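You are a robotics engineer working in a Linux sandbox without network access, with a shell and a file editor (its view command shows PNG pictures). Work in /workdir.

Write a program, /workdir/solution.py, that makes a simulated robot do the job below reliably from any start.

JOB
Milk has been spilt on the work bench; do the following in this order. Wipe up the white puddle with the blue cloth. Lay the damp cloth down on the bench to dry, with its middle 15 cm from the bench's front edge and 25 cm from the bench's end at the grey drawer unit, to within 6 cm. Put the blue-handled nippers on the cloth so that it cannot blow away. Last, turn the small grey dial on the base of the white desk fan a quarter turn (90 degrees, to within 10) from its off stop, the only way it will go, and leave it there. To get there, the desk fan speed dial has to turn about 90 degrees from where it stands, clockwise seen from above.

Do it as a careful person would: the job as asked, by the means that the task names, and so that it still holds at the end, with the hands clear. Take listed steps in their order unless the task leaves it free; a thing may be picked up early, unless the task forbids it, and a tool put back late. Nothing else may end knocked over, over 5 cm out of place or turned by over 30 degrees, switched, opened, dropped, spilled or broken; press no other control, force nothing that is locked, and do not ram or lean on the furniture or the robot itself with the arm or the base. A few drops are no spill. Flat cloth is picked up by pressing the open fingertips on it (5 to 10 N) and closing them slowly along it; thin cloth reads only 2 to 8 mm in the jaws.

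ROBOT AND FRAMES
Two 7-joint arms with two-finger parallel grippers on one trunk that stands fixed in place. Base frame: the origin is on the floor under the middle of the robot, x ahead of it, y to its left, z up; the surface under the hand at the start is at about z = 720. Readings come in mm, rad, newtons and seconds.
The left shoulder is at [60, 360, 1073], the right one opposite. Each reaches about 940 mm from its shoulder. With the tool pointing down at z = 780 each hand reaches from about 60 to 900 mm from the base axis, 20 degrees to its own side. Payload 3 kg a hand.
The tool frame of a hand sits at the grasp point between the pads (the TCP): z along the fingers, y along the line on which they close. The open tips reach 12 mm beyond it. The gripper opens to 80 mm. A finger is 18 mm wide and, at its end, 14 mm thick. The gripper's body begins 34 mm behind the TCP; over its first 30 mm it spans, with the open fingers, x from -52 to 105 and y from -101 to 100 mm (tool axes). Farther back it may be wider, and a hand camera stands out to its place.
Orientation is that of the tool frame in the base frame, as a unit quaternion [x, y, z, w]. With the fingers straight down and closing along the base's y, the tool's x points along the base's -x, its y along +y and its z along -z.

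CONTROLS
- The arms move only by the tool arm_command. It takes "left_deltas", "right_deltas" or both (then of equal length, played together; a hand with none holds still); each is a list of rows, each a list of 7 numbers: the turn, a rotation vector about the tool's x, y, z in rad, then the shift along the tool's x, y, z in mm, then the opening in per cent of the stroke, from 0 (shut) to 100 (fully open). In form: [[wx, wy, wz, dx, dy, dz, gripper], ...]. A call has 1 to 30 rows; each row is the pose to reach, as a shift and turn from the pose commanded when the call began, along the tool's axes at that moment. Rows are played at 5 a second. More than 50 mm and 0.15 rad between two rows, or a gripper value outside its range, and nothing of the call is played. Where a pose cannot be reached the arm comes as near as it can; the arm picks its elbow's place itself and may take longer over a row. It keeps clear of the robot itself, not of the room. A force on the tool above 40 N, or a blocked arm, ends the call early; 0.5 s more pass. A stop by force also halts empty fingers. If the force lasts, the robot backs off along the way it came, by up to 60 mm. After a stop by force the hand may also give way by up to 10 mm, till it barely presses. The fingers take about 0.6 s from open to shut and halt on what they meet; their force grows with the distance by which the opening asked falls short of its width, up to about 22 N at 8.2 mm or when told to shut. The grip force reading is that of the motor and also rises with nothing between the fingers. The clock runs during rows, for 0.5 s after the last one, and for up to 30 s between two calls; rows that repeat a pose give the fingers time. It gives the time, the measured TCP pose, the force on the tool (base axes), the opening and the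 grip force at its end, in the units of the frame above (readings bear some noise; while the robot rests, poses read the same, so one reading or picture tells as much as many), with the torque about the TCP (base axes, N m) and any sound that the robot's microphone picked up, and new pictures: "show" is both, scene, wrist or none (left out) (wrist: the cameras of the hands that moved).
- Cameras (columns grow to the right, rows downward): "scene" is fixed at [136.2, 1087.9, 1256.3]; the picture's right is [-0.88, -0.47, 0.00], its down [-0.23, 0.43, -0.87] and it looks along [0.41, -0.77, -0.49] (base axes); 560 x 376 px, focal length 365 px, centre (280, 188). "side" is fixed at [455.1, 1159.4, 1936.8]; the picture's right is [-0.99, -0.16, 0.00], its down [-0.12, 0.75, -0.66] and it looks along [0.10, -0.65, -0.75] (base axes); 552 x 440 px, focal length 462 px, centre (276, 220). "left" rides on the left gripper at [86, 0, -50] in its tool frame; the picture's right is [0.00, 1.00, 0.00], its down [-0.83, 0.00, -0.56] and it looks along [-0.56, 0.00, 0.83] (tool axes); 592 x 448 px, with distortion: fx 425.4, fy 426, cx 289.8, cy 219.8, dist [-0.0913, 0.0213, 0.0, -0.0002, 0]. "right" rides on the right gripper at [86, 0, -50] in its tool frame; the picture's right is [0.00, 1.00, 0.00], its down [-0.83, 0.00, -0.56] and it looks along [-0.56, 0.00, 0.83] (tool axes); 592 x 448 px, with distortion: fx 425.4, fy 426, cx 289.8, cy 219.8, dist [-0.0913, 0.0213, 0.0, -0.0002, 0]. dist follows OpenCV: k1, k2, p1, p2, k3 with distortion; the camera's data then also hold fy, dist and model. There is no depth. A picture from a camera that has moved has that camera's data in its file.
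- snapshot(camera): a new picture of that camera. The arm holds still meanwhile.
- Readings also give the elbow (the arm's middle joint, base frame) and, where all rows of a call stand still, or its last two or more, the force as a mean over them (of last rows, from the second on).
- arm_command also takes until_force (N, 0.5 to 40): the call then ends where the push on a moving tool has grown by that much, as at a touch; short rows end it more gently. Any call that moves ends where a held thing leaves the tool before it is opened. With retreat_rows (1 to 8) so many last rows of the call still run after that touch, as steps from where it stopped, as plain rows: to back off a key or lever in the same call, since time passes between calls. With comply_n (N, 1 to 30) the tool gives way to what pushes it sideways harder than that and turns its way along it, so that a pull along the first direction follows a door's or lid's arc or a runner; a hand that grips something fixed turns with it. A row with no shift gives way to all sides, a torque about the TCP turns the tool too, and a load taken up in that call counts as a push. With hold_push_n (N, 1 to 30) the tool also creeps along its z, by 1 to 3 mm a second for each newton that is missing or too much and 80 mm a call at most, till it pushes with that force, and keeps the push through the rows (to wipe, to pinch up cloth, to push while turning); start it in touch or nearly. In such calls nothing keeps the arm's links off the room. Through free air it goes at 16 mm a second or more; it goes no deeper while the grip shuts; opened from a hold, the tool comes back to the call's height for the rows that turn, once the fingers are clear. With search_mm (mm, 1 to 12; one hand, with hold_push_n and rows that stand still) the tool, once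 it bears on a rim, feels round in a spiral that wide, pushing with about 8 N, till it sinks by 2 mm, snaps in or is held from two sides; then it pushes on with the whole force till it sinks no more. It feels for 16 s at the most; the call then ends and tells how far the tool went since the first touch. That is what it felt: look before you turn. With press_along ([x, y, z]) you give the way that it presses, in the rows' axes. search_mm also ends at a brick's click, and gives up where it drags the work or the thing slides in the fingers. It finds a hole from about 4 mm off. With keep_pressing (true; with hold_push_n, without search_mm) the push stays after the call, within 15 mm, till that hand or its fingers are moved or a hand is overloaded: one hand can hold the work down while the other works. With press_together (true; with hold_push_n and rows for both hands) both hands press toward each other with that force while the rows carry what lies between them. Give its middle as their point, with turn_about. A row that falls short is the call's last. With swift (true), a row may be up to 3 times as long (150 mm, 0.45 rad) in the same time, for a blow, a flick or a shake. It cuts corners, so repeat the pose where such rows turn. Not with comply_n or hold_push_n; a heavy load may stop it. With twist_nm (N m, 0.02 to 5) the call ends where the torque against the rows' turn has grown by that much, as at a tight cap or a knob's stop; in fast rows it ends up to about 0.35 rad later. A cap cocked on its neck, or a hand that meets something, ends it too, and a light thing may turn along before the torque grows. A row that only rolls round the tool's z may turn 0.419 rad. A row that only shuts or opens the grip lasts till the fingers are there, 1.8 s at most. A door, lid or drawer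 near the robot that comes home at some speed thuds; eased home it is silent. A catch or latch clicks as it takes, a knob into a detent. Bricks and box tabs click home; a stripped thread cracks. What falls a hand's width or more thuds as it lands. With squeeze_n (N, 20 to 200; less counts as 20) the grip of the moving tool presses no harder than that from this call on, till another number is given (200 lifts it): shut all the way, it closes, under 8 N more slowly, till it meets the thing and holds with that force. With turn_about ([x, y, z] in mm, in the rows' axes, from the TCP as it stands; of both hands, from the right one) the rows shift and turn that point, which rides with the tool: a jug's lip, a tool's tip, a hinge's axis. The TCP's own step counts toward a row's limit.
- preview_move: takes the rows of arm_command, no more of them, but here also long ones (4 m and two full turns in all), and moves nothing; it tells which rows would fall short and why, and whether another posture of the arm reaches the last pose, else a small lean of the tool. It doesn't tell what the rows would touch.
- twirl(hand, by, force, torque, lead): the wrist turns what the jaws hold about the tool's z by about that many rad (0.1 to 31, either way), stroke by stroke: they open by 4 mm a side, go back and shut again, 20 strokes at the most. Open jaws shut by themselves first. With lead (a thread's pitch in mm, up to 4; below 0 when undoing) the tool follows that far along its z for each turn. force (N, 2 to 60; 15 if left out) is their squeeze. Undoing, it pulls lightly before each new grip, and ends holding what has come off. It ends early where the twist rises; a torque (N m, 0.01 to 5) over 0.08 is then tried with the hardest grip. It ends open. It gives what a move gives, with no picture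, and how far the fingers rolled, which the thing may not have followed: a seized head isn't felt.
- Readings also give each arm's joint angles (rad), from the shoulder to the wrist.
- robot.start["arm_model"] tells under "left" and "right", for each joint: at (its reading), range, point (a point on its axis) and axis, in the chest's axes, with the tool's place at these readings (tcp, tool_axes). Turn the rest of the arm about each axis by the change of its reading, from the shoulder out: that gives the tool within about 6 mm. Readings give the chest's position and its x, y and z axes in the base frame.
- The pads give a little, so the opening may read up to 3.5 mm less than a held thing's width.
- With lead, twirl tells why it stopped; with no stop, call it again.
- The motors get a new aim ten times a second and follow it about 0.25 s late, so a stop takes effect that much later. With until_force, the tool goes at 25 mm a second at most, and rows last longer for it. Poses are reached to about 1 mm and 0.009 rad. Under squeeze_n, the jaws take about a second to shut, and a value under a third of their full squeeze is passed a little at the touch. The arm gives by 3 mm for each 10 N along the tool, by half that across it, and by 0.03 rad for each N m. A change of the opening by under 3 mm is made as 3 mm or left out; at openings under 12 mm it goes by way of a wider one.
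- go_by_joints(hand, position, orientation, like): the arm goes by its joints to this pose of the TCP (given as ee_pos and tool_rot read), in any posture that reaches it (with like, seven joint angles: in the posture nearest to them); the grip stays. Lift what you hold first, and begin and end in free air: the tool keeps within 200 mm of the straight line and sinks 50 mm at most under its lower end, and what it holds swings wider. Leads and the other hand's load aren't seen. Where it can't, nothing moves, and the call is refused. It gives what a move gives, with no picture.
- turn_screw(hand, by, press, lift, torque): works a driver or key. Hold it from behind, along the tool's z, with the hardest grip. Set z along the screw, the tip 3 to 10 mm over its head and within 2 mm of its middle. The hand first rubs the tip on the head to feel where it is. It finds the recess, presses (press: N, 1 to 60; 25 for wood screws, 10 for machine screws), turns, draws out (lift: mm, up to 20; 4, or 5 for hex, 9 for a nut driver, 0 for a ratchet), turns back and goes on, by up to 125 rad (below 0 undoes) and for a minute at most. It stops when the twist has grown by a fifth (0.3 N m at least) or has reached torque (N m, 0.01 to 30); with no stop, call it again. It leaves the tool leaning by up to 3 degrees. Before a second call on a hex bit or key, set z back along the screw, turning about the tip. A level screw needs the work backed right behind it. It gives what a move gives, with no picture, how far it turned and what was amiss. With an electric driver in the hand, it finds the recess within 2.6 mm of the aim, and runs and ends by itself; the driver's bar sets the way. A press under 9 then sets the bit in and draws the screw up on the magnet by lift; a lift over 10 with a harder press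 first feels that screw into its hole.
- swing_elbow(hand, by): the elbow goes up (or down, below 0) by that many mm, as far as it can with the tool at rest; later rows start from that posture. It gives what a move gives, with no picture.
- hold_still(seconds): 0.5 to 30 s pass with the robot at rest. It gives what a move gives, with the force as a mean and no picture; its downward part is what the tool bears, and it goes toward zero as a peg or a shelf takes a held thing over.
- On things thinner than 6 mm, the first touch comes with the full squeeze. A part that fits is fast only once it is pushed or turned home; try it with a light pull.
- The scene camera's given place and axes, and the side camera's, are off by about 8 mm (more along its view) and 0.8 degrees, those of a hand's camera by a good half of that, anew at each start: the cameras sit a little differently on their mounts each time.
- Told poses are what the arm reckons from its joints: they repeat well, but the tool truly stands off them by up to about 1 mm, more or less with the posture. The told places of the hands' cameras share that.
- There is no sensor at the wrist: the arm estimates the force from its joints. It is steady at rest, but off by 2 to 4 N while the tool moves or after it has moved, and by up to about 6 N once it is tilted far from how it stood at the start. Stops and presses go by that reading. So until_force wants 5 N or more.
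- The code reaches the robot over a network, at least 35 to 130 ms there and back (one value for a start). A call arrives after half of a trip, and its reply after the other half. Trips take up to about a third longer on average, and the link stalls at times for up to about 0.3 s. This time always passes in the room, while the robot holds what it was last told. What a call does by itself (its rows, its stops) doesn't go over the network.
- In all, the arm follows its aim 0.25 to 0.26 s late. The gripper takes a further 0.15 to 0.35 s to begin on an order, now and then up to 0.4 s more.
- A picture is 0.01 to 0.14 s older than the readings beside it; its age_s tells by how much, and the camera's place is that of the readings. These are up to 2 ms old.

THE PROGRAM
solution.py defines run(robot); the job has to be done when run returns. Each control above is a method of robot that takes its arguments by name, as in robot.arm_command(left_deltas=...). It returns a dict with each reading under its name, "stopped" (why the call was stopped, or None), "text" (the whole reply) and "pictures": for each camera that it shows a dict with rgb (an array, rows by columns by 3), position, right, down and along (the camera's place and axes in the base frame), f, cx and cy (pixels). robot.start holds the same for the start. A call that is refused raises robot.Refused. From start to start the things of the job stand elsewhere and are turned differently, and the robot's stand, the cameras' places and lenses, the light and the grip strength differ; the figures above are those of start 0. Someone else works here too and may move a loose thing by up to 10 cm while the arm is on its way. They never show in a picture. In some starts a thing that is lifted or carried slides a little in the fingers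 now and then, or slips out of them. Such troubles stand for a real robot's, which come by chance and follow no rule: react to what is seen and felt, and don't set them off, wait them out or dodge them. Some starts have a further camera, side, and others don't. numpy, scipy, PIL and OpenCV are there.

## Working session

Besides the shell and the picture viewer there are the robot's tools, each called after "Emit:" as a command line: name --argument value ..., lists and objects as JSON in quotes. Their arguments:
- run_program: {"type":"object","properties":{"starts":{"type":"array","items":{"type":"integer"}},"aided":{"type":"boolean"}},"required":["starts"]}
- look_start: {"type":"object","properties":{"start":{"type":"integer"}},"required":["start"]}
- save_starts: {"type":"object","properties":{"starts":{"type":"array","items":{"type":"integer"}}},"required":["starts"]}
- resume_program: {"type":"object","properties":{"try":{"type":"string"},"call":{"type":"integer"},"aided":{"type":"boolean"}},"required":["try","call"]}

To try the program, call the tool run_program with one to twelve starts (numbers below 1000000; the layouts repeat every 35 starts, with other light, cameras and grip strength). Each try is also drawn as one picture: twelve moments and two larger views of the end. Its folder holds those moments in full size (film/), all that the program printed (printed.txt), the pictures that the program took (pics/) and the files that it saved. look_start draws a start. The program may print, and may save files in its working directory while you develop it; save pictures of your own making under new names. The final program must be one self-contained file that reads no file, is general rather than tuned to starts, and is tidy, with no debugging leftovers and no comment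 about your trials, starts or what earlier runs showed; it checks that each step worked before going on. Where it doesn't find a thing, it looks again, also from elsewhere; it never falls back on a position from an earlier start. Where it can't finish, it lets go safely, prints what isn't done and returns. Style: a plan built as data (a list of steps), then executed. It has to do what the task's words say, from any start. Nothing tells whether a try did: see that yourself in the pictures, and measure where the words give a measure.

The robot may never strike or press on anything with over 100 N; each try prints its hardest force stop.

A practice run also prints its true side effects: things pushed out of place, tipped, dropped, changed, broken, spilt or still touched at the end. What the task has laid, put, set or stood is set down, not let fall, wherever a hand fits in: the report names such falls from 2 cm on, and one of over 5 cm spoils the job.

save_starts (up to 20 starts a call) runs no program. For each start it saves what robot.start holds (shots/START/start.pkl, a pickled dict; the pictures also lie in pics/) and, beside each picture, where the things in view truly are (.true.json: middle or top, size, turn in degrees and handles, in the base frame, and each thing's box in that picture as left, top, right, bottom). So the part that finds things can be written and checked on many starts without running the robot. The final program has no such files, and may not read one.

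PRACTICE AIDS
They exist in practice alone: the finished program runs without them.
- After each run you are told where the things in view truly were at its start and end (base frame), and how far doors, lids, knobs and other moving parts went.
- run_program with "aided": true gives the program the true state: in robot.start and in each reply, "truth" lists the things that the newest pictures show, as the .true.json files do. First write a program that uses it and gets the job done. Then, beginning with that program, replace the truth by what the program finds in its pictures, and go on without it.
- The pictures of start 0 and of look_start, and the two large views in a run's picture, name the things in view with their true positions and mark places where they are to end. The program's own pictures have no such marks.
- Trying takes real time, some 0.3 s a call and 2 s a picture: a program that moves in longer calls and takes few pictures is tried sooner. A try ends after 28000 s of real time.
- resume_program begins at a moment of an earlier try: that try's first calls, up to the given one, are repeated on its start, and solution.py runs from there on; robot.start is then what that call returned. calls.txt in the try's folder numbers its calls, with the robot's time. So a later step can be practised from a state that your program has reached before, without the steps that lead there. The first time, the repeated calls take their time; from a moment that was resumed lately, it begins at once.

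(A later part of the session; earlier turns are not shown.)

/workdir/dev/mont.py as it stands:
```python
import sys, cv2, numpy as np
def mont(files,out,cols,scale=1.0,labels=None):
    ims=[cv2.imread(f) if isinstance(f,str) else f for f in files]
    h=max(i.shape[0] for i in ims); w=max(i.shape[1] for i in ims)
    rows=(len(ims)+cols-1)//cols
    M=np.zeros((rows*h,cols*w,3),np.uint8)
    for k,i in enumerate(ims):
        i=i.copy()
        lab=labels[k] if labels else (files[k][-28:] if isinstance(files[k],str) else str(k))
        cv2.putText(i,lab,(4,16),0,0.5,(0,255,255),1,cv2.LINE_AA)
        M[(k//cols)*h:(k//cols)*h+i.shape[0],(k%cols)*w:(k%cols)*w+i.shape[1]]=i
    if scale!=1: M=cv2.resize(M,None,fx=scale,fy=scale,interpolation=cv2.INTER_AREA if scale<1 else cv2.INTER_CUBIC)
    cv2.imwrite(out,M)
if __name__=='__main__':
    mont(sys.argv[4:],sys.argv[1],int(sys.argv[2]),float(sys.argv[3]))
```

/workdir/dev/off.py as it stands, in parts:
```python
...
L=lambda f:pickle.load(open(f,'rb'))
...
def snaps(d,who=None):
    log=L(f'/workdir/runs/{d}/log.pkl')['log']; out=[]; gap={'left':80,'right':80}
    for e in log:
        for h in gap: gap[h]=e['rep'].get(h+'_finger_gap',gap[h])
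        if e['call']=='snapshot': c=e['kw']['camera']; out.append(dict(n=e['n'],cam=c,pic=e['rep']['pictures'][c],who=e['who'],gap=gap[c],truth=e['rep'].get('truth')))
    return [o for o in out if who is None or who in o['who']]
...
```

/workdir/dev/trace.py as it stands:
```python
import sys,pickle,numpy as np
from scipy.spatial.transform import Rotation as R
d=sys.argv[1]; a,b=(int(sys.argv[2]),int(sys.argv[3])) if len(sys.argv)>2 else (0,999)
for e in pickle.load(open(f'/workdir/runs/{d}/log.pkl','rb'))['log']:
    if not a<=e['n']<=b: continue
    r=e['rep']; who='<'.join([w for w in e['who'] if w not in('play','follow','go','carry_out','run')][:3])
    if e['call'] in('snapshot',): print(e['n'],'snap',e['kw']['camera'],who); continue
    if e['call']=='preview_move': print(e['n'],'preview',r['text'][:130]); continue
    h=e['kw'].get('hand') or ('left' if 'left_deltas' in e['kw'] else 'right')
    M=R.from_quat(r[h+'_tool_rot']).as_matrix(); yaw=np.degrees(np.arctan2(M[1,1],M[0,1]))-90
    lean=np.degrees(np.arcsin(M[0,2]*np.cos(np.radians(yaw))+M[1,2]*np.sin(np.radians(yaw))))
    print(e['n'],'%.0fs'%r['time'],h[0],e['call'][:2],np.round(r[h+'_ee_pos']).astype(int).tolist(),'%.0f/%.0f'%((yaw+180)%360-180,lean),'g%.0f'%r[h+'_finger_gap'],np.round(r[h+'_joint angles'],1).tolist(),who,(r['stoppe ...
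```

```bash
cd /workdir && python3 - <<'E'
exec(open('/workdir/dev/off.py').read())
for d in ('019_start112','019_start134'):
    for e in L(f'runs/{d}/log.pkl')['log']:
        s=e['rep'].get('stopped')
        if s and e['call']=='arm_command': print(d,e['n'],e['who'][1:5],s[:150],np.round(e['rep']['right_ee_pos']),np.round(e['rep']['right_force']))
S=snaps('019_start106'); ims=[o['pic']['rgb'][:,:,::-1] for o in S if 83<o['n']<104]
print([(o['n'],o['who'][1:4]) for o in S if 83<o['n']<104])
cv2.imwrite('view/d.png',np.hstack(ims[1:3]))
E
python3 dev/trace.py 019_start106 86 99 | cut -c1-150
```

```text
019_start112 24 ['follow', 'touch_down', 'move_nippers', 'park_nippers'] stopped in row 9 (right hand): the force on the tool changed by as much as was asked; the commanded pose now lies on the row's line, as far along as t [530.  -6. 733.] [ 1. -1. -2.]
019_start112 29 ['follow', 'touch_down', 'set_down', 'move_nippers'] stopped in row 9 (right hand): the force on the tool changed by as much as was asked; the commanded pose now lies on the row's line, as far along as t [ 585. -176.  735.] [ 2. -1. -1.]
019_start112 45 ['follow', 'touch_down', 'slide_cloth', 'wipe'] stopped in row 7 (left hand): the force on the tool changed by as much as was asked; the commanded pose now lies on the row's line, as far along as th [ 361. -530. 1071.] [-1. -1. -2.]
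019_start112 55 ['follow', 'touch_down', 'slide_cloth', 'wipe'] stopped in row 7 (left hand): the force on the tool changed by as much as was asked; the commanded pose now lies on the row's line, as far along as th [ 361. -530. 1071.] [-0.  0. -3.]
019_start112 66 ['follow', 'touch_down', 'slide_cloth', 'wipe'] stopped in row 7 (left hand): the force on the tool changed by as much as was asked; the commanded pose now lies on the row's line, as far along as th [ 361. -530. 1071.] [-1. -1. -1.]
019_start112 86 ['follow', 'touch_down', 'slide_cloth', 'lay_cloth'] stopped in row 7 (right hand): the force on the tool changed by as much as was asked; the commanded pose now lies on the row's line, as far along as t [402. 156. 737.] [ 0. -0.  1.]
019_start112 104 ['follow', 'touch_down', 'move_nippers', 'weigh_down_cloth'] stopped in row 9 (right hand): the force on the tool passed its limit at 40 N (the readings are from after the stop); the commanded pose is now the me [ 589. -164.  732.] [ 1.  0. -1.]
019_start112 109 ['follow', 'touch_down', 'set_down', 'move_nippers'] stopped in row 9 (right hand): the force on the tool changed by as much as was asked; the commanded pose now lies on the row's line, as far along as t [ 398. -144.  738.] [ 0. -0.  2.]
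019_start134 24 ['follow', 'touch_down', 'move_nippers', 'park_nippers'] stopped in row 9 (right hand): the force on the tool passed its limit at 40 N (the readings are from after the stop); the commanded pose is now the me [448. -33. 732.] [ 1. -1.  2.]
019_start134 29 ['follow', 'touch_down', 'set_down', 'move_nippers'] stopped in row 10 (right hand): the force on the tool changed by as much as was asked; the commanded pose now lies on the row's line, as far along as  [ 534. -184.  734.] [ 0. -0.  1.]
019_start134 45 ['follow', 'touch_down', 'slide_cloth', 'wipe'] stopped in row 6 (left hand): the force on the tool changed by as much as was asked; the commanded pose now lies on the row's line, as far along as th [ 360. -530. 1070.] [ 0. -0.  1.]
019_start134 55 ['follow', 'touch_down', 'slide_cloth', 'wipe'] stopped in row 7 (left hand): the force on the tool changed by as much as was asked; the commanded pose now lies on the row's line, as far along as th [ 360. -530. 1070.] [ 0. -0.  1.]
019_start134 66 ['follow', 'touch_down', 'slide_cloth', 'wipe'] stopped in row 7 (left hand): the force on the tool changed by as much as was asked; the commanded pose now lies on the row's line, as far along as th [ 360. -530. 1070.] [1. 1. 0.]
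019_start134 86 ['follow', 'touch_down', 'slide_cloth', 'lay_cloth'] stopped in row 8 (right hand): the force on the tool changed by as much as was asked; the commanded pose now lies on the row's line, as far along as t [350. 151. 736.] [ 0. -1.  3.]
019_start134 104 ['follow', 'touch_down', 'move_nippers', 'weigh_down_cloth'] stopped in row 9 (right hand): the force on the tool changed by as much as was asked; the commanded pose now lies on the row's line, as far along as t [ 535. -184.  732.] [ 0. -1.  1.]
019_start134 109 ['follow', 'touch_down', 'set_down', 'move_nippers'] stopped in row 8 (right hand): the force on the tool changed by as much as was asked; the commanded pose now lies on the row's line, as far along as t [ 337. -158.  740.] [ 1. -0.  3.]
[(86, ['move_nippers', 'weigh_down_cloth', 'carry_out']), (99, ['view_from', 'look_at', 'look_at']), (101, ['view_from', 'look_at', 'seek']), (103, ['view_from', 'dial_is_turned', 'carry_out'])]
86 snap right view<move_nippers<weigh_down_cloth
87 157s r ar [570, -111, 752] 119/-0 g80 [0.5, 0.6, -0.1, 2.1, 0.1, 0.4, -1.7] move_nippers<weigh_down_cloth 
88 160s r ar [570, -111, 733] 119/0 g80 [0.5, 0.7, -0.1, 2.1, 0.1, 0.4, -1.7] touch_down<move_nippers<weigh_down_cloth stopped in row
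89 161s r ar [570, -111, 735] 119/-0 g80 [0.5, 0.7, -0.1, 2.1, 0.1, 0.4, -1.7] move_nippers<weigh_down_cloth 
90 164s r ar [570, -111, 734] 119/-0 g16 [0.5, 0.7, -0.1, 2.1, 0.1, 0.4, -1.7] set_opening<move_nippers<weigh_down_cloth 
91 165s r ar [572, -108, 762] 119/-0 g16 [0.5, 0.6, -0.1, 2.1, 0.1, 0.4, -1.7] move_nippers<weigh_down_cloth 
92 169s r ar [405, -203, 757] 119/0 g16 [0.4, 0.3, -0.0, 2.7, 0.1, 0.1, -1.7] move_nippers<weigh_down_cloth 
93 172s r ar [406, -203, 738] 119/0 g16 [0.4, 0.4, 0.0, 2.7, 0.1, 0.0, -1.7] touch_down<set_down<move_nippers stopped in row
94 172s r ar [405, -204, 738] 119/0 g16 [0.4, 0.4, 0.0, 2.7, 0.1, 0.0, -1.7] set_down<move_nippers<weigh_down_cloth 
95 176s r ar [405, -203, 739] 119/0 g46 [0.4, 0.4, 0.0, 2.7, 0.1, 0.0, -1.7] set_opening<set_down<move_nippers 
96 177s r ar [404, -203, 779] 119/0 g46 [0.4, 0.3, -0.0, 2.8, 0.0, 0.1, -1.7] withdraw<move_nippers<weigh_down_cloth 
97 179s r ar [404, -203, 980] 119/0 g80 [0.5, -0.4, -0.0, 2.7, -0.0, 0.8, -1.6] withdraw<move_nippers<weigh_down_cloth 
98 182s r ar [376, -208, 1050] 25/-15 g80 [0.2, -0.4, 0.2, 2.5, 0.1, 1.3, -0.1] view_from<look_at<look_at 
99 snap right view<view_from<look_at
```

View /workdir/view/d.png

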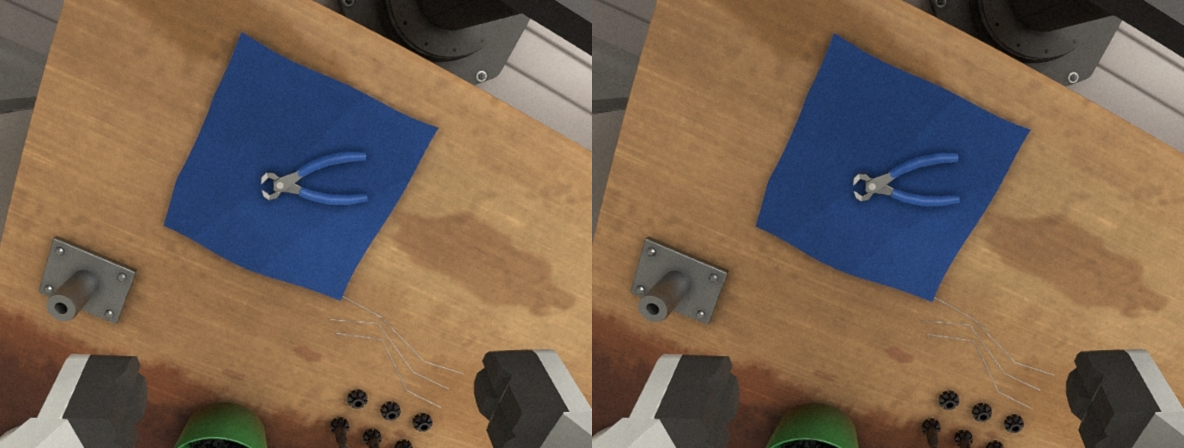

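```bash
cd /workdir && wc -l src/*.py && cat src/a_head.py src/b_view.py src/c_find.py
```

```text
   91 src/a_head.py
  160 src/b_view.py
  247 src/c_find.py
  110 src/d_room.py
  172 src/e_arm.py
  363 src/f_job.py
   45 src/g_plan.py
 1188 total
"""Wipe up the milk, lay the cloth out to dry, weigh it down with the nippers, turn the fan's dial.

Lengths are in mm and angles in degrees. A hand's pose is (x, y, z, yaw, lean): with no yaw and no
lean the fingers point down and close along the base's y; a positive lean tips them away from the
hand's camera.
"""
from collections import namedtuple
from contextlib import suppress
from itertools import product

import cv2
import numpy as np
from scipy import ndimage, optimize, spatial
from scipy.spatial.transform import Rotation

TOP = 720.0                                  # height of the bench top
TRAVEL = TOP + 260                           # a height at which the hands pass over what stands on it
TIP = 12.0                                   # how far the fingertips reach beyond the tool point
CAMERA = np.array([86.0, 0.0, -50.0])        # the hand camera's place in the tool frame
CAMERA_PITCH = 34.0                          # its angle to the fingers
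SHOULDER = {"left": np.array([60.0, 360.0]), "right": np.array([60.0, -360.0])}
WRIST_MIDDLE = {"left": -45.0, "right": 45.0}    # the middle of a hand's yaw range, from the arm's direction
SHOULDER_HEIGHT = 1073.0
WRIST_BACK, WRIST_ASIDE = 207.0, 88.0        # where the wrist sits, along the tool's axis and off it
FOLDED = 260.0                               # how near the wrist may come to the shoulder

DRYING_PLACE = (150.0, 250.0)                # from the bench's front edge and from its end
DIAL_TURN = 90.0                             # clockwise seen from above


class Failure(Exception):
    """A step cannot be finished."""


def unit(angle):
    return np.array([np.cos(np.radians(angle)), np.sin(np.radians(angle))])


def bearing(vector):
    return float(np.degrees(np.arctan2(vector[1], vector[0])))


def wrap(angle, about=0.0):
    return (angle - about + 180.0) % 360.0 - 180.0 + about


def quarter_turned(angle, about):
    """The angle plus as many quarter turns as bring it nearest to another."""
    return (angle - about + 45.0) % 90.0 - 45.0 + about


def norm(vector):
    return float(np.linalg.norm(vector))


def turned(points, angle):
    """Points of the plane, turned about the origin."""
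    return np.asarray(points, float) @ np.array([unit(angle), unit(angle + 90)])


def at_height(points, z):
    points = np.asarray(points, float)
    return np.concatenate([points, np.full(points.shape[:-1] + (1,), float(z))], -1)


def tool_axes(yaw, lean):
    return Rotation.from_euler("ZY", [yaw, -lean], degrees=True).as_matrix() * [-1.0, 1.0, -1.0]


def lattice(*steps):
    return np.array(list(product(*steps)), float)


def disc(diameter):
    size = int(diameter) | 1
    return cv2.getStructuringElement(cv2.MORPH_ELLIPSE, (size, size))


def grown(mask, diameter):
    return cv2.dilate(mask.astype(np.uint8), disc(diameter)) > 0


def opened(mask, diameter):
    return cv2.morphologyEx(mask.astype(np.uint8), cv2.MORPH_OPEN, disc(diameter)) > 0


def blobs(mask, least=1):
    """The connected parts of a mask with at least so many cells, largest first."""
    count, labels, stats, _ = cv2.connectedComponentsWithStats(mask.astype(np.uint8))
    order = sorted(range(1, count), key=lambda k: -stats[k, cv2.CC_STAT_AREA])
    return [labels == k for k in order if stats[k, cv2.CC_STAT_AREA] >= least]


# ---------------------------------------------------------------- pictures

class Mount:
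    """What has been learnt about one hand camera: its colour cast and how it sits on the hand."""

    def __init__(self):
        self.cast = None
        self.shift = np.zeros(3)
        self.tilt = np.zeros(3)


class View:
    """A hand camera's picture, with the means to relate it to the room."""

    def __init__(self, picture, mount, gap):
        self.picture, self.mount = picture, mount
        self.told_axes = np.array([picture[key] for key in ("right", "down", "along")], float)
        self.told_origin = np.array(picture["position"], float)
        self.lens = np.array([[picture["f"], 0, picture["cx"] - 0.5],
                              [0, picture.get("fy", picture["f"]), picture["cy"] - 0.5], [0, 0, 1]])
        self.dist = np.array(picture.get("dist", np.zeros(5)), float)
        rgb = cv2.GaussianBlur(np.asarray(picture["rgb"], np.float32), (0, 0), 0.7)
        logs = np.log(rgb + 6)
        chroma = logs[..., :2] - logs[..., 1:]
        if mount.cast is None:
            warm = (chroma[..., 0] > 0.08) & (chroma[..., 1] > 0.18)
            mount.cast = np.median(chroma[warm], axis=0) - [0.19, 0.29] if warm.mean() > 0.1 else None
        chroma = chroma - (0 if mount.cast is None else mount.cast)
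        self.layers = np.dstack([chroma, rgb.mean(2), self.clear_of_fingers(gap)]).astype(np.float32)

    def frame(self):
        axes = Rotation.from_rotvec(self.mount.tilt).as_matrix() @ self.told_axes
        return self.told_origin + self.mount.shift @ self.told_axes, axes

    def pixels_of(self, local):
        depth = np.maximum(local[..., 2], 1e-3)
        x, y = local[..., 0] / depth, local[..., 1] / depth
        k1, k2, p1, p2, k3 = self.dist
        r = np.minimum(x * x + y * y, 4.0)
        gain = 1 + r * (k1 + r * (k2 + r * k3))
        u = x * gain + 2 * p1 * x * y + p2 * (r + 2 * x * x)
        v = y * gain + 2 * p2 * x * y + p1 * (r + 2 * y * y)
        pixels = np.stack([u * self.lens[0, 0] + self.lens[0, 2], v * self.lens[1, 1] + self.lens[1, 2]], -1)
        return np.clip(pixels, -2000, 2000).astype(np.float32)

    def project(self, points):
        origin, axes = self.frame()
        return self.pixels_of((np.asarray(points, float) - origin) @ axes.T)

    def rays(self, pixels):
        flat = cv2.undistortPoints(np.asarray(pixels, float).reshape(-1, 1, 2), self.lens, self.dist)
        return at_height(flat.reshape(-1, 2), 1)

    def land(self, rays, z=TOP):
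        """Where rays, given in the camera's axes, meet a level plane."""
        origin, axes = self.frame()
        ways = rays @ axes
        return origin[:2] + ways[:, :2] * ((z - origin[2]) / ways[:, 2:])

    def clear_of_fingers(self, gap):
        clear = np.ones(self.picture["rgb"].shape[:2], np.float32)
        s, c = np.sin(np.radians(CAMERA_PITCH)), np.cos(np.radians(CAMERA_PITCH))
        axes = np.array([[0, 1, 0], [-c, 0, -s], [-s, 0, c]])
        for side in (-1, 1):
            finger = lattice((-18, 17), (side * (gap / 2 - 9), side * (gap / 2 + 38)), (-34, 19))
            outline = cv2.convexHull(self.pixels_of((finger - CAMERA) @ axes.T).astype(np.int32))
            cv2.fillConvexPoly(clear, outline, 0)
        return clear

    def sample(self, points):
        """The picture's layers at a two-dimensional array of points of the room."""
        return cv2.remap(self.layers, self.project(points), None, cv2.INTER_LINEAR)

    def colours_at(self, spots, z):
        return Colours(self.sample(at_height(spots, z)[None])[0])


class Colours:
    """The layers of a picture, sorted into the colours that matter on this bench."""

    def __init__(self, layers):
        self.layers = layers
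        red, green, self.light, clear = np.moveaxis(layers, -1, 0)
        self.warmth = red + green
        self.seen = clear > 0.99
        self.wood = self.seen & (self.warmth > 0.24) & (red > 0.06)
        self.blue = self.seen & (self.warmth < -0.3) & (green < -0.14)
        self.grey = self.seen & (np.abs(self.warmth) < 0.2) & (np.abs(red) < 0.12)


class Map(Colours):
    """A picture laid onto a square of a level plane, as if seen from straight above."""

    def __init__(self, view, middle, reach, cell=2.0, z=TOP, turn=0.0):
        steps = np.arange(-reach, reach + cell / 2, cell)
        self.cell = cell
        self.xy = middle + turned(np.stack(np.meshgrid(steps, steps, indexing="ij"), -1), turn)
        super().__init__(view.sample(at_height(self.xy, z)))

    def area(self, mask):
        return mask.sum() * self.cell ** 2

    def cut_off(self, mask):
        """Whether a part of the map runs on into what the picture doesn't show."""
        return bool((np.pad(grown(mask, 7), 1, mode="edge") & ~np.pad(self.seen, 1)).any())


def whole_map(view, cell=2.0, z=TOP):
    return Map(view, view.land(np.array([[0, 0, 1.0]]), z)[0], 440, cell, z)


def grain_matches(first, second, middle, reach):
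    """Pairs of rays of two views that meet on the same spot of the wood's grain."""
    half, slack = 22, 20
    maps = [Map(view, middle, reach, 1.0) for view in (first, second)]
    grains = []
    for flat in maps:
        logs = np.log(flat.light + 6)
        grains.append(cv2.GaussianBlur(logs, (0, 0), 1.2) - cv2.GaussianBlur(logs, (0, 0), 8))
    bare = cv2.erode((maps[0].wood & maps[1].wood).astype(np.uint8), np.ones((2 * half + 13,) * 2, np.uint8))
    wide = half + slack
    spots = []
    for i in range(wide, len(bare) - wide, 24):
        for j in range(wide, len(bare) - wide, 24):
            if not bare[i, j]:
                continue
            score = cv2.matchTemplate(grains[1][i - wide:i + wide + 1, j - wide:j + wide + 1],
                                      grains[0][i - half:i + half + 1, j - half:j + half + 1],
                                      cv2.TM_CCOEFF_NORMED)
            a, b = np.unravel_index(score.argmax(), score.shape)
            if score[a, b] > 0.7 and 0 < a < 2 * slack and 0 < b < 2 * slack:
                peaks = np.array([score[a - 1:a + 2, b], score[a, b - 1:b + 2]], float)
                fine = (peaks[:, 0] - peaks[:, 2]) / (2 * (peaks @ [1, -2, 1]) - 1e-9)
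                spots.append([maps[0].xy[i, j], maps[0].xy[i, j] + [a - slack, b - slack] + fine])
    spots = np.reshape(spots, (-1, 2, 2))
    rays = []
    for k, view in enumerate((first, second)):
        origin, axes = view.frame()
        rays.append((at_height(spots[:, k], TOP) - origin) @ axes.T)
    return rays


def calibrate(views, middle):
    """Find how the camera sits on the hand, so that views from several sides agree on the wood."""
    mount = views[0].mount
    spread = np.array([4.0, 4.0, 8.0, 0.008, 0.008, 0.008])
    pairs = [(a, b, *grain_matches(a, b, middle, 340)) for k, a in enumerate(views) for b in views[:k]]
    if sum(len(pair[2]) for pair in pairs) < 30:
        return

    def misfit(guess):
        mount.shift, mount.tilt = np.split(guess * spread, 2)
        gaps = [(a.land(first) - b.land(second)).ravel() for a, b, first, second in pairs]
        return np.concatenate(gaps + [guess])

    rough = optimize.least_squares(misfit, np.zeros(6), loss="soft_l1").x
    fine = optimize.least_squares(misfit, rough, loss="cauchy", f_scale=1.5).x
    mount.shift, mount.tilt = np.split(fine * spread, 2)


# ---------------------------------------------------------------- finding things

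class Bench:
    """The corner where the front edge meets the end at the drawer unit."""

    def __init__(self, corner, heading):
        self.corner, self.heading = corner, heading

    def place(self, from_front, from_end):
        return self.corner + turned(np.stack([from_front, from_end], -1), self.heading)

    def measure(self, points):
        """How far points lie from the front edge and from the end."""
        return turned(np.asarray(points) - self.corner, -self.heading)


def straight_edge(top, seen, xy):
    """The line along which the top begins, going down the columns of a map: a point and a direction."""
    first = top.argmax(0)
    columns = [j for j in np.flatnonzero(top.any(0)) if first[j] > 4 and seen[first[j] - 4, j]]
    if len(columns) < 60:
        return None
    points = (xy[first[columns], columns] + xy[first[columns] - 1, columns]) / 2
    best = np.zeros(len(points), bool)
    for k in range(0, len(points) - 40, 5):
        way = points[k + 40] - points[k]
        near = np.abs((points - points[k]) @ unit(bearing(way) + 90)) < 3
        best = near if near.sum() > best.sum() else best
    if best.sum() < 60:
        return None
    line = cv2.fitLine(points[best].astype(np.float32), cv2.DIST_L2, 0, 0.01, 0.01).ravel().astype(float)
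    return line[2:], line[:2]


def find_bench(view):
    flat = whole_map(view)
    tops = blobs(opened(flat.wood, 7), 10000)
    if not tops:
        return None
    front = straight_edge(tops[0], flat.seen, flat.xy)
    end = straight_edge(tops[0].T, flat.seen.T, flat.xy.transpose(1, 0, 2))
    if front is None or end is None or abs(front[1] @ end[1]) > 0.1:
        return None
    along = np.linalg.solve(np.array([front[1], -end[1]]).T, end[0] - front[0])[0]
    return Bench(front[0] + along * front[1], bearing(front[1] * np.sign(front[1][1])) - 90)


class Patch:
    """Something flat on the bench, as the points that it covers."""

    def __init__(self, flat, mask):
        self.points = flat.xy[mask]
        self.middle = self.points.mean(0)
        self.area = flat.area(mask)
        self.whole = not flat.cut_off(mask)

    def span(self, way):
        along = self.points @ way
        return np.percentile(along, 0.3), np.percentile(along, 99.7)

    def side_facing(self, heading):
        """The direction in which the side faces that comes nearest to a heading."""
        return quarter_turned(cv2.minAreaRect(self.points.astype(np.float32))[2], heading)

    def depth_of(self, points):
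        """How far inside the outline the outermost of some points lies."""
        outline = cv2.convexHull(self.points.astype(np.float32))
        return min(cv2.pointPolygonTest(outline, tuple(map(float, point)), True) for point in points)


def find_cloth(view):
    flat = whole_map(view, z=TOP + 4)
    parts = blobs(opened(ndimage.binary_fill_holes(flat.blue), 9), 1500)
    return Patch(flat, ndimage.binary_fill_holes(parts[0])) if parts else None


def find_milk(view, bench, least):
    """The white patches of at least so many square mm that lie flat on the light wood, largest first."""
    flat = whole_map(view, z=TOP + 1)
    if not flat.wood.any():
        return []
    wood_light = np.percentile(flat.light[flat.wood], 70)
    white = flat.grey & (flat.light > 0.9 * wood_light) & (bench.measure(flat.xy) > 5).all(-1)
    found = []
    for part in blobs(opened(white, 3), least / flat.cell ** 2):
        rim = grown(part, 11) & ~grown(part, 5) & flat.seen
        on_wood = (flat.wood & (flat.light > 0.6 * wood_light)) | flat.blue
        if rim.any() and on_wood[rim].mean() > 0.85 and np.median(flat.light[part]) > wood_light:
            found.append(Patch(flat, part))
    return found


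def both_sides(*parts):
    """Points on one side of an axis, together with their mirror images."""
    half = np.concatenate(parts).astype(float)
    return np.concatenate([half, half[::-1] * [1, -1]])


class Nippers:
    """The nippers as they lie: the rivet's place and the direction from it to the handles."""

    HANDLE = np.array([[20, 10.5], [28, 14.3], [35, 17], [43, 19], [50, 20.5], [58, 21], [65, 21], [72, 20.7], [79, 20]])
    HANDLES = both_sides(HANDLE + [0, 2], HANDLE - [0, 2])
    BESIDE_HANDLES = both_sides(HANDLE[1:] + [0, 8.5], HANDLE[1:] - [0, 8.5], [[87, 18], [87, 20], [87, 22]])
    STEEL = both_sides([[-2, 0], [7, 0], [3, 3], [8, 4], [13, 6], [-4, 9.5], [-9, 11], [-14, 8]])
    BESIDE_STEEL = both_sides([[26, 0], [-23, 3], [-22, 10], [-16, 17], [-8, 18], [4, 14], [11, 15]])
    OUTLINE = np.array([[-18, 11], [-9, 14], [20, 16], [50, 25], [83, 25]], float)
    MIDDLE = 32.0

    def __init__(self, rivet, heading):
        self.rivet, self.heading = np.array(rivet, float), float(heading)
        self.middle = self.station(self.MIDDLE)
        self.whole = False

    def at(self, points):
        return self.rivet + turned(points, self.heading)

    def station(self, along):
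        return self.at([along, 0])

    def body(self):
        """Points that fill the outline."""
        grid = np.mgrid[-18:84:4, -24:25:4].reshape(2, -1).T.astype(float)
        half = np.interp(grid[:, 0], *self.OUTLINE.T)
        return self.at(grid[np.abs(grid[:, 1]) <= half])


def find_nippers(view, near=None):
    """Match the nippers' shape, blue handles on a steel head, to the picture."""
    flat = whole_map(view, 1.5, TOP + 7) if near is None else Map(view, near, 170, 1.0, TOP + 7)
    if not flat.blue.any():
        return None
    bright = flat.light > 0.35 * np.percentile(flat.light[flat.seen], 70)
    steel = flat.grey & bright
    cloth = grown(opened(ndimage.binary_fill_holes(flat.blue), 24 / flat.cell), 7 / flat.cell)
    lighter = flat.light > 1.08 * cv2.medianBlur(flat.light.astype(np.uint8), int(36 / flat.cell) | 1) + 0.5
    grips = flat.blue & (lighter | ~cloth)
    blue, grey = (cv2.GaussianBlur(mask.astype(np.float32), (0, 0), 1.5 / flat.cell) for mask in (grips, steel))

    def mean_of(field, points, rivets, heading):
        cells = ((rivets[:, None] + turned(points, heading) - flat.xy[0, 0]) / flat.cell).astype(np.float32)
        return cv2.remap(field, cells[..., ::-1].copy(), None, cv2.INTER_LINEAR).mean(1)

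    def score(rivets, heading):
        handles = mean_of(blue, Nippers.HANDLES, rivets, heading)
        head = mean_of(grey, Nippers.STEEL, rivets, heading) - mean_of(grey, Nippers.BESIDE_STEEL, rivets, heading)
        return handles * (head + 1 - mean_of(blue, Nippers.BESIDE_HANDLES, rivets, heading)) + handles - 1

    rivets = flat.xy[::2, ::2][(grown(steel, 5) & grown(grips, 54 / flat.cell))[::2, ::2]][:30000]
    if not len(rivets):
        return None
    scores = np.array([score(rivets, heading) for heading in range(0, 360, 5)])
    turn, k = np.unravel_index(scores.argmax(), scores.shape)
    guess = np.array([*rivets[k], 5.0 * turn])
    fit = optimize.minimize(lambda p: -score(p[None, :2], p[2])[0], guess, method="Nelder-Mead",
                            options={"initial_simplex": guess + 2 * np.eye(4, 3), "xatol": 0.1})
    found = Nippers(fit.x[:2], wrap(fit.x[2]))
    found.score = -fit.fun
    found.whole = -fit.fun > 1.0 and view.colours_at(found.body(), TOP + 7).seen.mean() > 0.95
    return found if -fit.fun > 0.4 else None


class Fan:
    """The fan's place: its dial's axis, and the direction from there to the stem."""

    SEAT, KNOB, RIDGE = TOP + 36, TOP + 50, TOP + 61   # heights: under the knob, its top, its ridge's top

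    def __init__(self, dial, heading):
        self.dial, self.heading = np.array(dial, float), float(heading)

    def cage(self):
        """Points on the cage, which juts out over the dial."""
        depth, angle = lattice(np.sin(np.radians(np.arange(-90, 91, 6))), np.arange(0, 360, 5)).T
        side, up = 134 * np.cbrt(1 - np.abs(depth) ** 3) * unit(angle)
        front = lattice([-1], np.arange(-72, 73, 12), np.arange(-72, 73, 12))
        depth, side, up = np.concatenate([np.column_stack([depth, side, up]), front]).T
        return np.column_stack([self.dial + turned(np.column_stack([35 + 50 * depth, side]), self.heading), TOP + 265 + up])


def ring_mean(field, cell, inner, outer):
    radius = np.hypot(*np.mgrid[-outer:outer + 0.1:cell, -outer:outer + 0.1:cell])
    kernel = ((radius >= inner) & (radius <= outer)).astype(np.float32)
    return cv2.filter2D(field.astype(np.float32), -1, kernel / kernel.sum())


def find_fan(views, middle):
    """A small dark grey knob in a wide white surround, at the same place from all sides."""
    votes = 0
    for view in views:
        flat = Map(view, middle, 400, 2.0, Fan.KNOB - 4)
        logs = np.log(flat.light + 6)
        contrast = ring_mean(logs, 2, 24, 32) - ring_mean(logs, 2, 0, 12)
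        plain = ring_mean(logs, 2, 24, 32) ** 2 + 0.04 > ring_mean(logs ** 2, 2, 24, 32)
        votes = votes + np.clip(contrast, 0, 0.8) * plain * (ring_mean(flat.grey, 2, 0, 40) > 0.9)
    if votes.max() < 0.55:
        return None
    dial, _ = fit_dial(views, flat.xy[np.unravel_index(votes.argmax(), votes.shape)])
    headings = np.arange(-180, 180)
    middles = dial + 70 * unit(headings).T
    fit = 0
    for view in views:
        inside, outside = (Colours(view.sample(at_height(middles[:, None] + radius * unit(np.arange(0, 360, 4)).T, TOP + 8)))
                           for radius in (101, 110))
        fit = fit + (inside.grey & outside.wood).sum(1)
    return Fan(dial, headings[ndimage.gaussian_filter1d(fit.astype(float), 3, mode="wrap").argmax()])


def fit_dial(views, guess):
    """Match a drawing of the knob, its ridge and the ridge's white mark; gives the axis and where the mark points."""
    circle = unit(np.arange(0, 360, 15)).T
    parts = [(np.concatenate([at_height(15.8 * circle, Fan.SEAT), at_height(14.9 * circle, Fan.KNOB)]), 90),
             (lattice((-14.5, 14.5), (-4, 4), (Fan.KNOB, Fan.RIDGE)), 70),
             (lattice((-14.5, 14.5), (-4, 4), [Fan.RIDGE]), 85),
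             (lattice((5.2, 14.6), (-1.3, 1.3), [Fan.RIDGE + 2.6]), 230)]
    size, zoom = 81, 4

    def edges(image):
        image = cv2.Laplacian(cv2.GaussianBlur(image.astype(np.float32), (0, 0), 1.4), cv2.CV_32F).ravel()
        return image / (norm(image) + 1e-6)

    crops = []
    for view in views:
        if view.colours_at(guess + 20 * circle, Fan.KNOB).seen.all():
            middle = view.project([*guess, Fan.KNOB])
            crop = cv2.getRectSubPix(view.layers[..., 2].copy(), (size, size), tuple(map(float, middle)))
            crops.append((view, middle - size // 2, edges(crop)))

    def misfit(p):
        total = 0.0
        for view, origin, seen in crops:
            drawing = np.full((size * zoom, size * zoom), 200, np.uint8)
            for part, shade in parts:
                corners = view.project(np.column_stack([p[:2] + turned(part[:, :2], p[2]), part[:, 2]]))
                outline = np.round(((corners - origin + 0.5) * zoom - 0.5) * 16).astype(np.int32)
                cv2.fillConvexPoly(drawing, cv2.convexHull(outline), shade, shift=4)
            total -= seen @ edges(cv2.resize(drawing, (size, size), interpolation=cv2.INTER_AREA))
        return total

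    def refined(start):
        return optimize.minimize(misfit, start, method="Nelder-Mead",
                                 options={"initial_simplex": start + np.eye(4, 3) * [2, 2, 6], "xatol": 0.2})

    rough = min(lattice(*(guess[:, None] + np.arange(-9, 10, 3)), (0, 90)), key=misfit)
    best = min((refined(rough + [0, 0, angle]) for angle in range(0, 360, 30)), key=lambda fit: fit.fun)
    return best.x[:2], wrap(best.x[2])
```

```bash
cd /workdir && cat src/d_room.py src/e_arm.py
```

```text
# ---------------------------------------------------------------- free space

def find_clutter(first, second, bench):
    """Points on what stands on the bench, from two views that were taken side by side."""
    origin = first.frame()[0]
    baseline = (second.frame()[0] - origin)[:2]
    middle = first.land(np.array([[0, 0, 1.0]]))[0]
    maps = [Map(view, middle, 380, 1.0, TOP, bearing(baseline) - 90) for view in (first, second)]
    images = [np.clip(np.dstack([128 + 60 * flat.layers[..., :2], 80 * np.log(flat.light + 12) - 200]), 0, 255)
              for flat in maps]
    matcher = cv2.StereoSGBM_create(-4, 32, 5, P1=600, P2=2400, disp12MaxDiff=1, preFilterCap=31, uniquenessRatio=10,
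                                    speckleWindowSize=90, speckleRange=1, mode=cv2.STEREO_SGBM_MODE_HH)
    shift = matcher.compute(*(image.astype(np.uint8) for image in images)) / 16.0
    flat = maps[0]
    matched = (shift > -4) & flat.seen & maps[1].seen
    solid = opened(flat.seen & ~flat.wood, 5)
    bare = matched & ~grown(solid, 25)
    plane = at_height(flat.xy - middle, 1)
    shift -= plane @ np.linalg.lstsq(plane[bare], np.clip(shift[bare], -2, 2), rcond=None)[0]
    share = np.where(matched, shift, 0) / (norm(baseline) + np.abs(shift))
    heights = np.maximum(share * (origin[2] - TOP), 8)
    standing = solid | (grown(solid, 9) & (heights > 16))
    points = np.dstack([flat.xy + (origin[:2] - flat.xy) * share[..., None], TOP + heights])[standing]
    points = points[(bench.measure(points[:, :2]) > 10).all(1)]
    points = points[np.argsort(-points[:, 2])]
    return points[np.unique(points[:, :2] // 4, axis=0, return_index=True)[1]]


def hand_shape(opening):
    """Boxes in the tool frame that hold the hand and all above it."""
    boxes = [[(-9, 9), (-opening / 2 - 14, opening / 2 + 14), TIP],
             [(-11, 11), (-opening / 2 - 28, opening / 2 + 28), -8],
             [(-24, 24), (-101, 101), -34],
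             [(-54, 0), (-20, 20), -46],
             [(0, 111), (-18, 18), -49],
             [(-50, 50), (-95, 50), -110]]
    return np.array([[[x[0], y[0], -500], [x[1], y[1], z]] for x, y, z in boxes])


class Linkage:
    """An arm's joints, for working out beforehand where a move will take its wrist."""

    def __init__(self, start, name):
        model, chest = start["arm_model"][name], np.array(start["chest axes"])
        self.angles, self.limits = np.array(model["at"]), np.array(model["range"])
        self.points = np.array([*model["point"], model["tcp"]]) @ chest + start["chest position"]
        self.axes = np.array([*model["axis"], *model["tool_axes"]]) @ chest

    def placed(self, joints):
        """The seven joints' points and axes, each followed by the tool's."""
        points, axes = self.points.copy(), self.axes.copy()
        turns = Rotation.from_rotvec(axes[:7] * (joints - self.angles)[:, None]).as_matrix()
        for k in reversed(range(7)):
            points[k + 1:] = points[k] + (points[k + 1:] - points[k]) @ turns[k].T
            axes[k + 1:] = axes[k + 1:] @ turns[k].T
        return points, axes

    def moved(self, joints, pose, moving=7, rounds=3):
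        """The joints after the least motion that brings the tool to a pose; only the first so many take part."""
        for _ in range(rounds):
            points, axes = self.placed(joints)
            error = np.r_[(pose[:3] - points[7]) / 1000, Rotation.from_matrix(tool_axes(*pose[3:]) @ axes[7:]).as_rotvec()]
            rates = np.vstack([np.cross(axes[:7], points[7] - points[:7]).T / 1000, axes[:7].T]) * (np.arange(7) < moving)
            joints = joints + rates.T @ np.linalg.solve(rates @ rates.T + 1e-5 * np.eye(6), error)
        return joints

    def rehearse(self, joints, path, obstacles):
        """The least room on a path, between the wrist and obstacles or a joint and its stop, and the last joints."""
        room = np.inf
        for pose in path:
            joints = self.moved(joints, pose)
            points, axes = self.placed(joints)
            along = np.abs((obstacles - points[5]) @ axes[5] - 40) - 88
            across = np.linalg.norm(np.cross(obstacles - points[5], axes[5]), axis=1) - 48
            slack = min((joints - self.limits[:, 0]).min(), (self.limits[:, 1] - joints).min())
            room = min(room, np.hypot(np.maximum(along, 0), np.maximum(across, 0)).min(), 300 * slack)
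        return room, joints


class Room:
    """What the hands have to keep clear of: the clutter, the fan and the furniture beyond the bench's end."""

    AMPLE = 25.0

    def __init__(self, clutter, bench, fan):
        beyond = lattice(np.arange(100, 700, 12), [-100], TOP + np.arange(0, 190, 12))
        beyond[:, :2] = bench.corner + turned(beyond[:, :2], bench.heading)
        self.clutter = clutter
        self.fixed = np.concatenate([fan.cage(), beyond])

    def leave_out(self, nippers):
        away = spatial.cKDTree(nippers.body()).query(self.clutter[:, :2])[0]
        self.clutter = self.clutter[(away > 9) | (self.clutter[:, 2] > TOP + 22)]

    def taller_than(self, height):
        points = np.concatenate([self.clutter, self.fixed])
        return points[points[:, 2] > TOP + height]

    def clearance(self, poses, shape):
        points = np.concatenate([self.clutter, self.fixed])
        least = self.AMPLE
        for pose in poses:
            near = points[np.linalg.norm(points[:, :2] - pose[:2], axis=1) < 180]
            local = ((near - pose[:3]) @ tool_axes(*pose[3:]))[:, None]
            outside = np.maximum(shape[:, 0] - local, local - shape[:, 1])
            gaps = np.linalg.norm(np.maximum(outside, 0), axis=2) + np.minimum(outside.max(2), 0)
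            least = gaps.min(initial=least)
        return least


# ---------------------------------------------------------------- moving

def pose_at(xy, z, yaw, lean=0.0):
    return np.array([xy[0], xy[1], z, yaw, lean], float)


def raised(pose, by):
    return pose + [0, 0, by, 0, 0]


def camera_pose(xy, height, yaw, pitch):
    """The pose that holds the camera over a spot, looking so far ahead of straight down."""
    lean = pitch - CAMERA_PITCH
    return np.array([*(np.array([*xy, TOP + height]) - tool_axes(yaw, lean) @ CAMERA), yaw, lean])


def between(poses, step, turn):
    """Poses along the straight lines through the given ones, without the first."""
    path = []
    for start, end in zip(poses, poses[1:]):
        change = end - start
        count = max(1, int(np.ceil(max(norm(change[:3]) / step, norm(change[3:]) / turn))))
        path += [start + change * k / count for k in range(1, count + 1)]
    return path


class Arm:
    def __init__(self, robot, readings, name):
        self.robot, self.readings, self.name = robot, readings, name
        self.shoulder = SHOULDER[name]
        self.side = np.sign(self.shoulder[1])
        self.linkage = Linkage(robot.start, name)
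        self.mount = Mount()
        self.opening = 80.0
        self.yaw = 0.0
        self.way_out = []

    def reading(self, key):
        return np.array(self.readings[f"{self.name}_{key}"], float)

    @property
    def gap(self):
        return float(self.reading("finger_gap"))

    @property
    def axes(self):
        return Rotation.from_quat(self.reading("tool_rot")).as_matrix()

    @property
    def pose(self):
        axes = self.axes
        yaw = wrap(bearing(axes[:, 1]) - 90, self.yaw)
        return np.array([*self.reading("ee_pos"), yaw, np.degrees(np.arcsin(axes[:2, 2] @ unit(yaw)))])

    def rows(self, path):
        origin, axes = self.reading("ee_pos"), self.axes
        return [[float(value) for value in (*Rotation.from_matrix(axes.T @ tool_axes(*pose[3:])).as_rotvec(),
                                            *((pose[:3] - origin) @ axes), self.opening / 0.8)] for pose in path]

    def play(self, rows, **options):
        reply = self.robot.arm_command(**{f"{self.name}_deltas": rows}, **options)
        self.readings.update(reply)
        return reply["stopped"]

    def kept_off(self, pose):
        """The pose, moved outward where the arm would fold up too far; poses on the bench stay as they are."""
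        wrist = pose[:3] - WRIST_BACK * tool_axes(*pose[3:])[:, 2]
        away = wrist[:2] - self.shoulder
        needed = WRIST_ASIDE + np.sqrt(max(FOLDED ** 2 - (wrist[2] - SHOULDER_HEIGHT) ** 2, 0))
        push = np.clip(needed - norm(away), 0, max(pose[2] - TOP - 35, 0))
        return pose + [*(push * unit(bearing(away))), 0, 0, 0]

    def follow(self, poses, step=40.0, turn=7.0, **options):
        """Go through the poses; gives the reason if the arm was stopped on the way."""
        path = between([self.pose, *map(self.kept_off, between([self.pose, *poses], step, turn))], step + 1, turn + 0.5)
        for first in range(0, len(path), 30):
            part = path[first:first + 30]
            stopped = self.play(self.rows(part), **options)
            self.yaw = part[len(part) // 2][3]
            self.yaw = self.pose[3]
            if stopped:
                return stopped
            if norm((self.pose - part[-1])[:2]) > 12 or norm((self.pose - part[-1])[3:]) > 5:
                return "the arm fell short"
        return None

    def go(self, *poses, **options):
        stopped = self.follow(poses, **options)
        if stopped:
            raise Failure(stopped)

    def reaches(self, poses):
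        paths = [between([self.pose, *poses], step, 45) for step in (50, 100, 400)]
        rows = self.rows(map(self.kept_off, next((path for path in paths if len(path) <= 30), paths[-1])))
        try:
            return "short" not in self.robot.preview_move(**{f"{self.name}_deltas": rows})["text"]
        except self.robot.Refused:
            return False

    def yaw_for(self, yaw, spots, period=360.0):
        """Of the yaws that differ by whole periods, the one that suits the wrist best over these spots."""
        easiest = np.mean([bearing(spot - self.shoulder) for spot in spots]) + WRIST_MIDDLE[self.name]
        return (yaw - easiest + period / 2) % period - period / 2 + easiest

    def way_over(self, pose):
        """Turn high up where the hand is, go across, and come straight down."""
        here = self.pose
        return [pose_at(here, max(here[2], TRAVEL), *pose[3:]), pose_at(pose, TRAVEL, *pose[3:]), pose]

    def touch_down(self, highest):
        """Sink until something bears the hand, and give that height; a touch above the highest is tried again."""
        for _ in range(3):
            stopped = self.follow([pose_at(self.pose, TOP + TIP - 6, *self.pose[3:])], step=3, until_force=6)
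            if not stopped or self.pose[2] < highest:
                break
        return self.pose[2]

    def set_opening(self, opening, pace=80.0, wait=2):
        """Move the fingers by so many mm a row."""
        count = max(1, int(np.ceil(abs(opening - self.gap) / pace)))
        openings = [*np.linspace(self.gap, opening, count + 1)[1:]] + [opening] * wait
        self.opening = opening
        self.play([[0.0] * 6 + [float(np.clip(value / 0.8, 0, 100))] for value in openings[-30:]])

    def withdraw(self):
        """Leave the work by the way that was noted on coming in, then go straight up."""
        while self.way_out:
            self.go(self.way_out[0], step=15)
            del self.way_out[0]
        if self.pose[2] < TRAVEL - 80:
            self.go(raised(self.pose, 40), step=15)
            self.opening = 80.0
            self.go(pose_at(self.pose, TRAVEL, *self.pose[3:]))

    def rest(self):
        self.withdraw()
        pose = pose_at(self.shoulder + [300, 170 * self.side], TOP + 350, 0)
        if norm(self.pose - pose) > 10:
            self.go(pose_at(self.pose, max(self.pose[2], TRAVEL), *self.pose[3:]), pose)
        self.untwist()

    def untwist(self):
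        """Bring the elbow back over the line from the shoulder to the hand, where it has drifted off."""
        if np.abs(self.reading("joint angles")[[2, 4]]).max() > 0.55:
            outward = bearing(self.pose[:2] - self.shoulder)
            self.take_posture(self.pose, [np.radians(outward), -0.4, 0, 2.5, 0, 1.2, np.radians(outward - self.pose[3])])

    def take_posture(self, pose, joints):
        """Go to a pose in free air with the joints as near as may be to these, if the arm can."""
        with suppress(self.robot.Refused):
            self.readings.update(self.robot.go_by_joints(
                hand=self.name, position=pose[:3].tolist(), like=[float(angle) for angle in joints],
                orientation=Rotation.from_matrix(tool_axes(*pose[3:])).as_quat().tolist()))

    def view(self):
        return View(self.robot.snapshot(camera=self.name)["pictures"][self.name], self.mount, self.gap)

    def view_from(self, xy, height, yaw, pitch):
        self.withdraw()
        self.opening = 80.0
        self.go(camera_pose(xy, height, yaw, pitch))
        return self.view()

    def look_at(self, spot, height=400.0):
        """A view of a spot from the shoulder's side, with the spot well clear of the fingers."""
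        yaw = bearing(spot - self.shoulder)
        back = max(np.clip(norm(spot - self.shoulder) - 280, 0, 190), norm(spot - self.shoulder) - 560)
        view = self.view_from(spot - back * unit(yaw), height, yaw, np.degrees(np.arctan2(back, height)) + 5)
        self.untwist()
        return view
```

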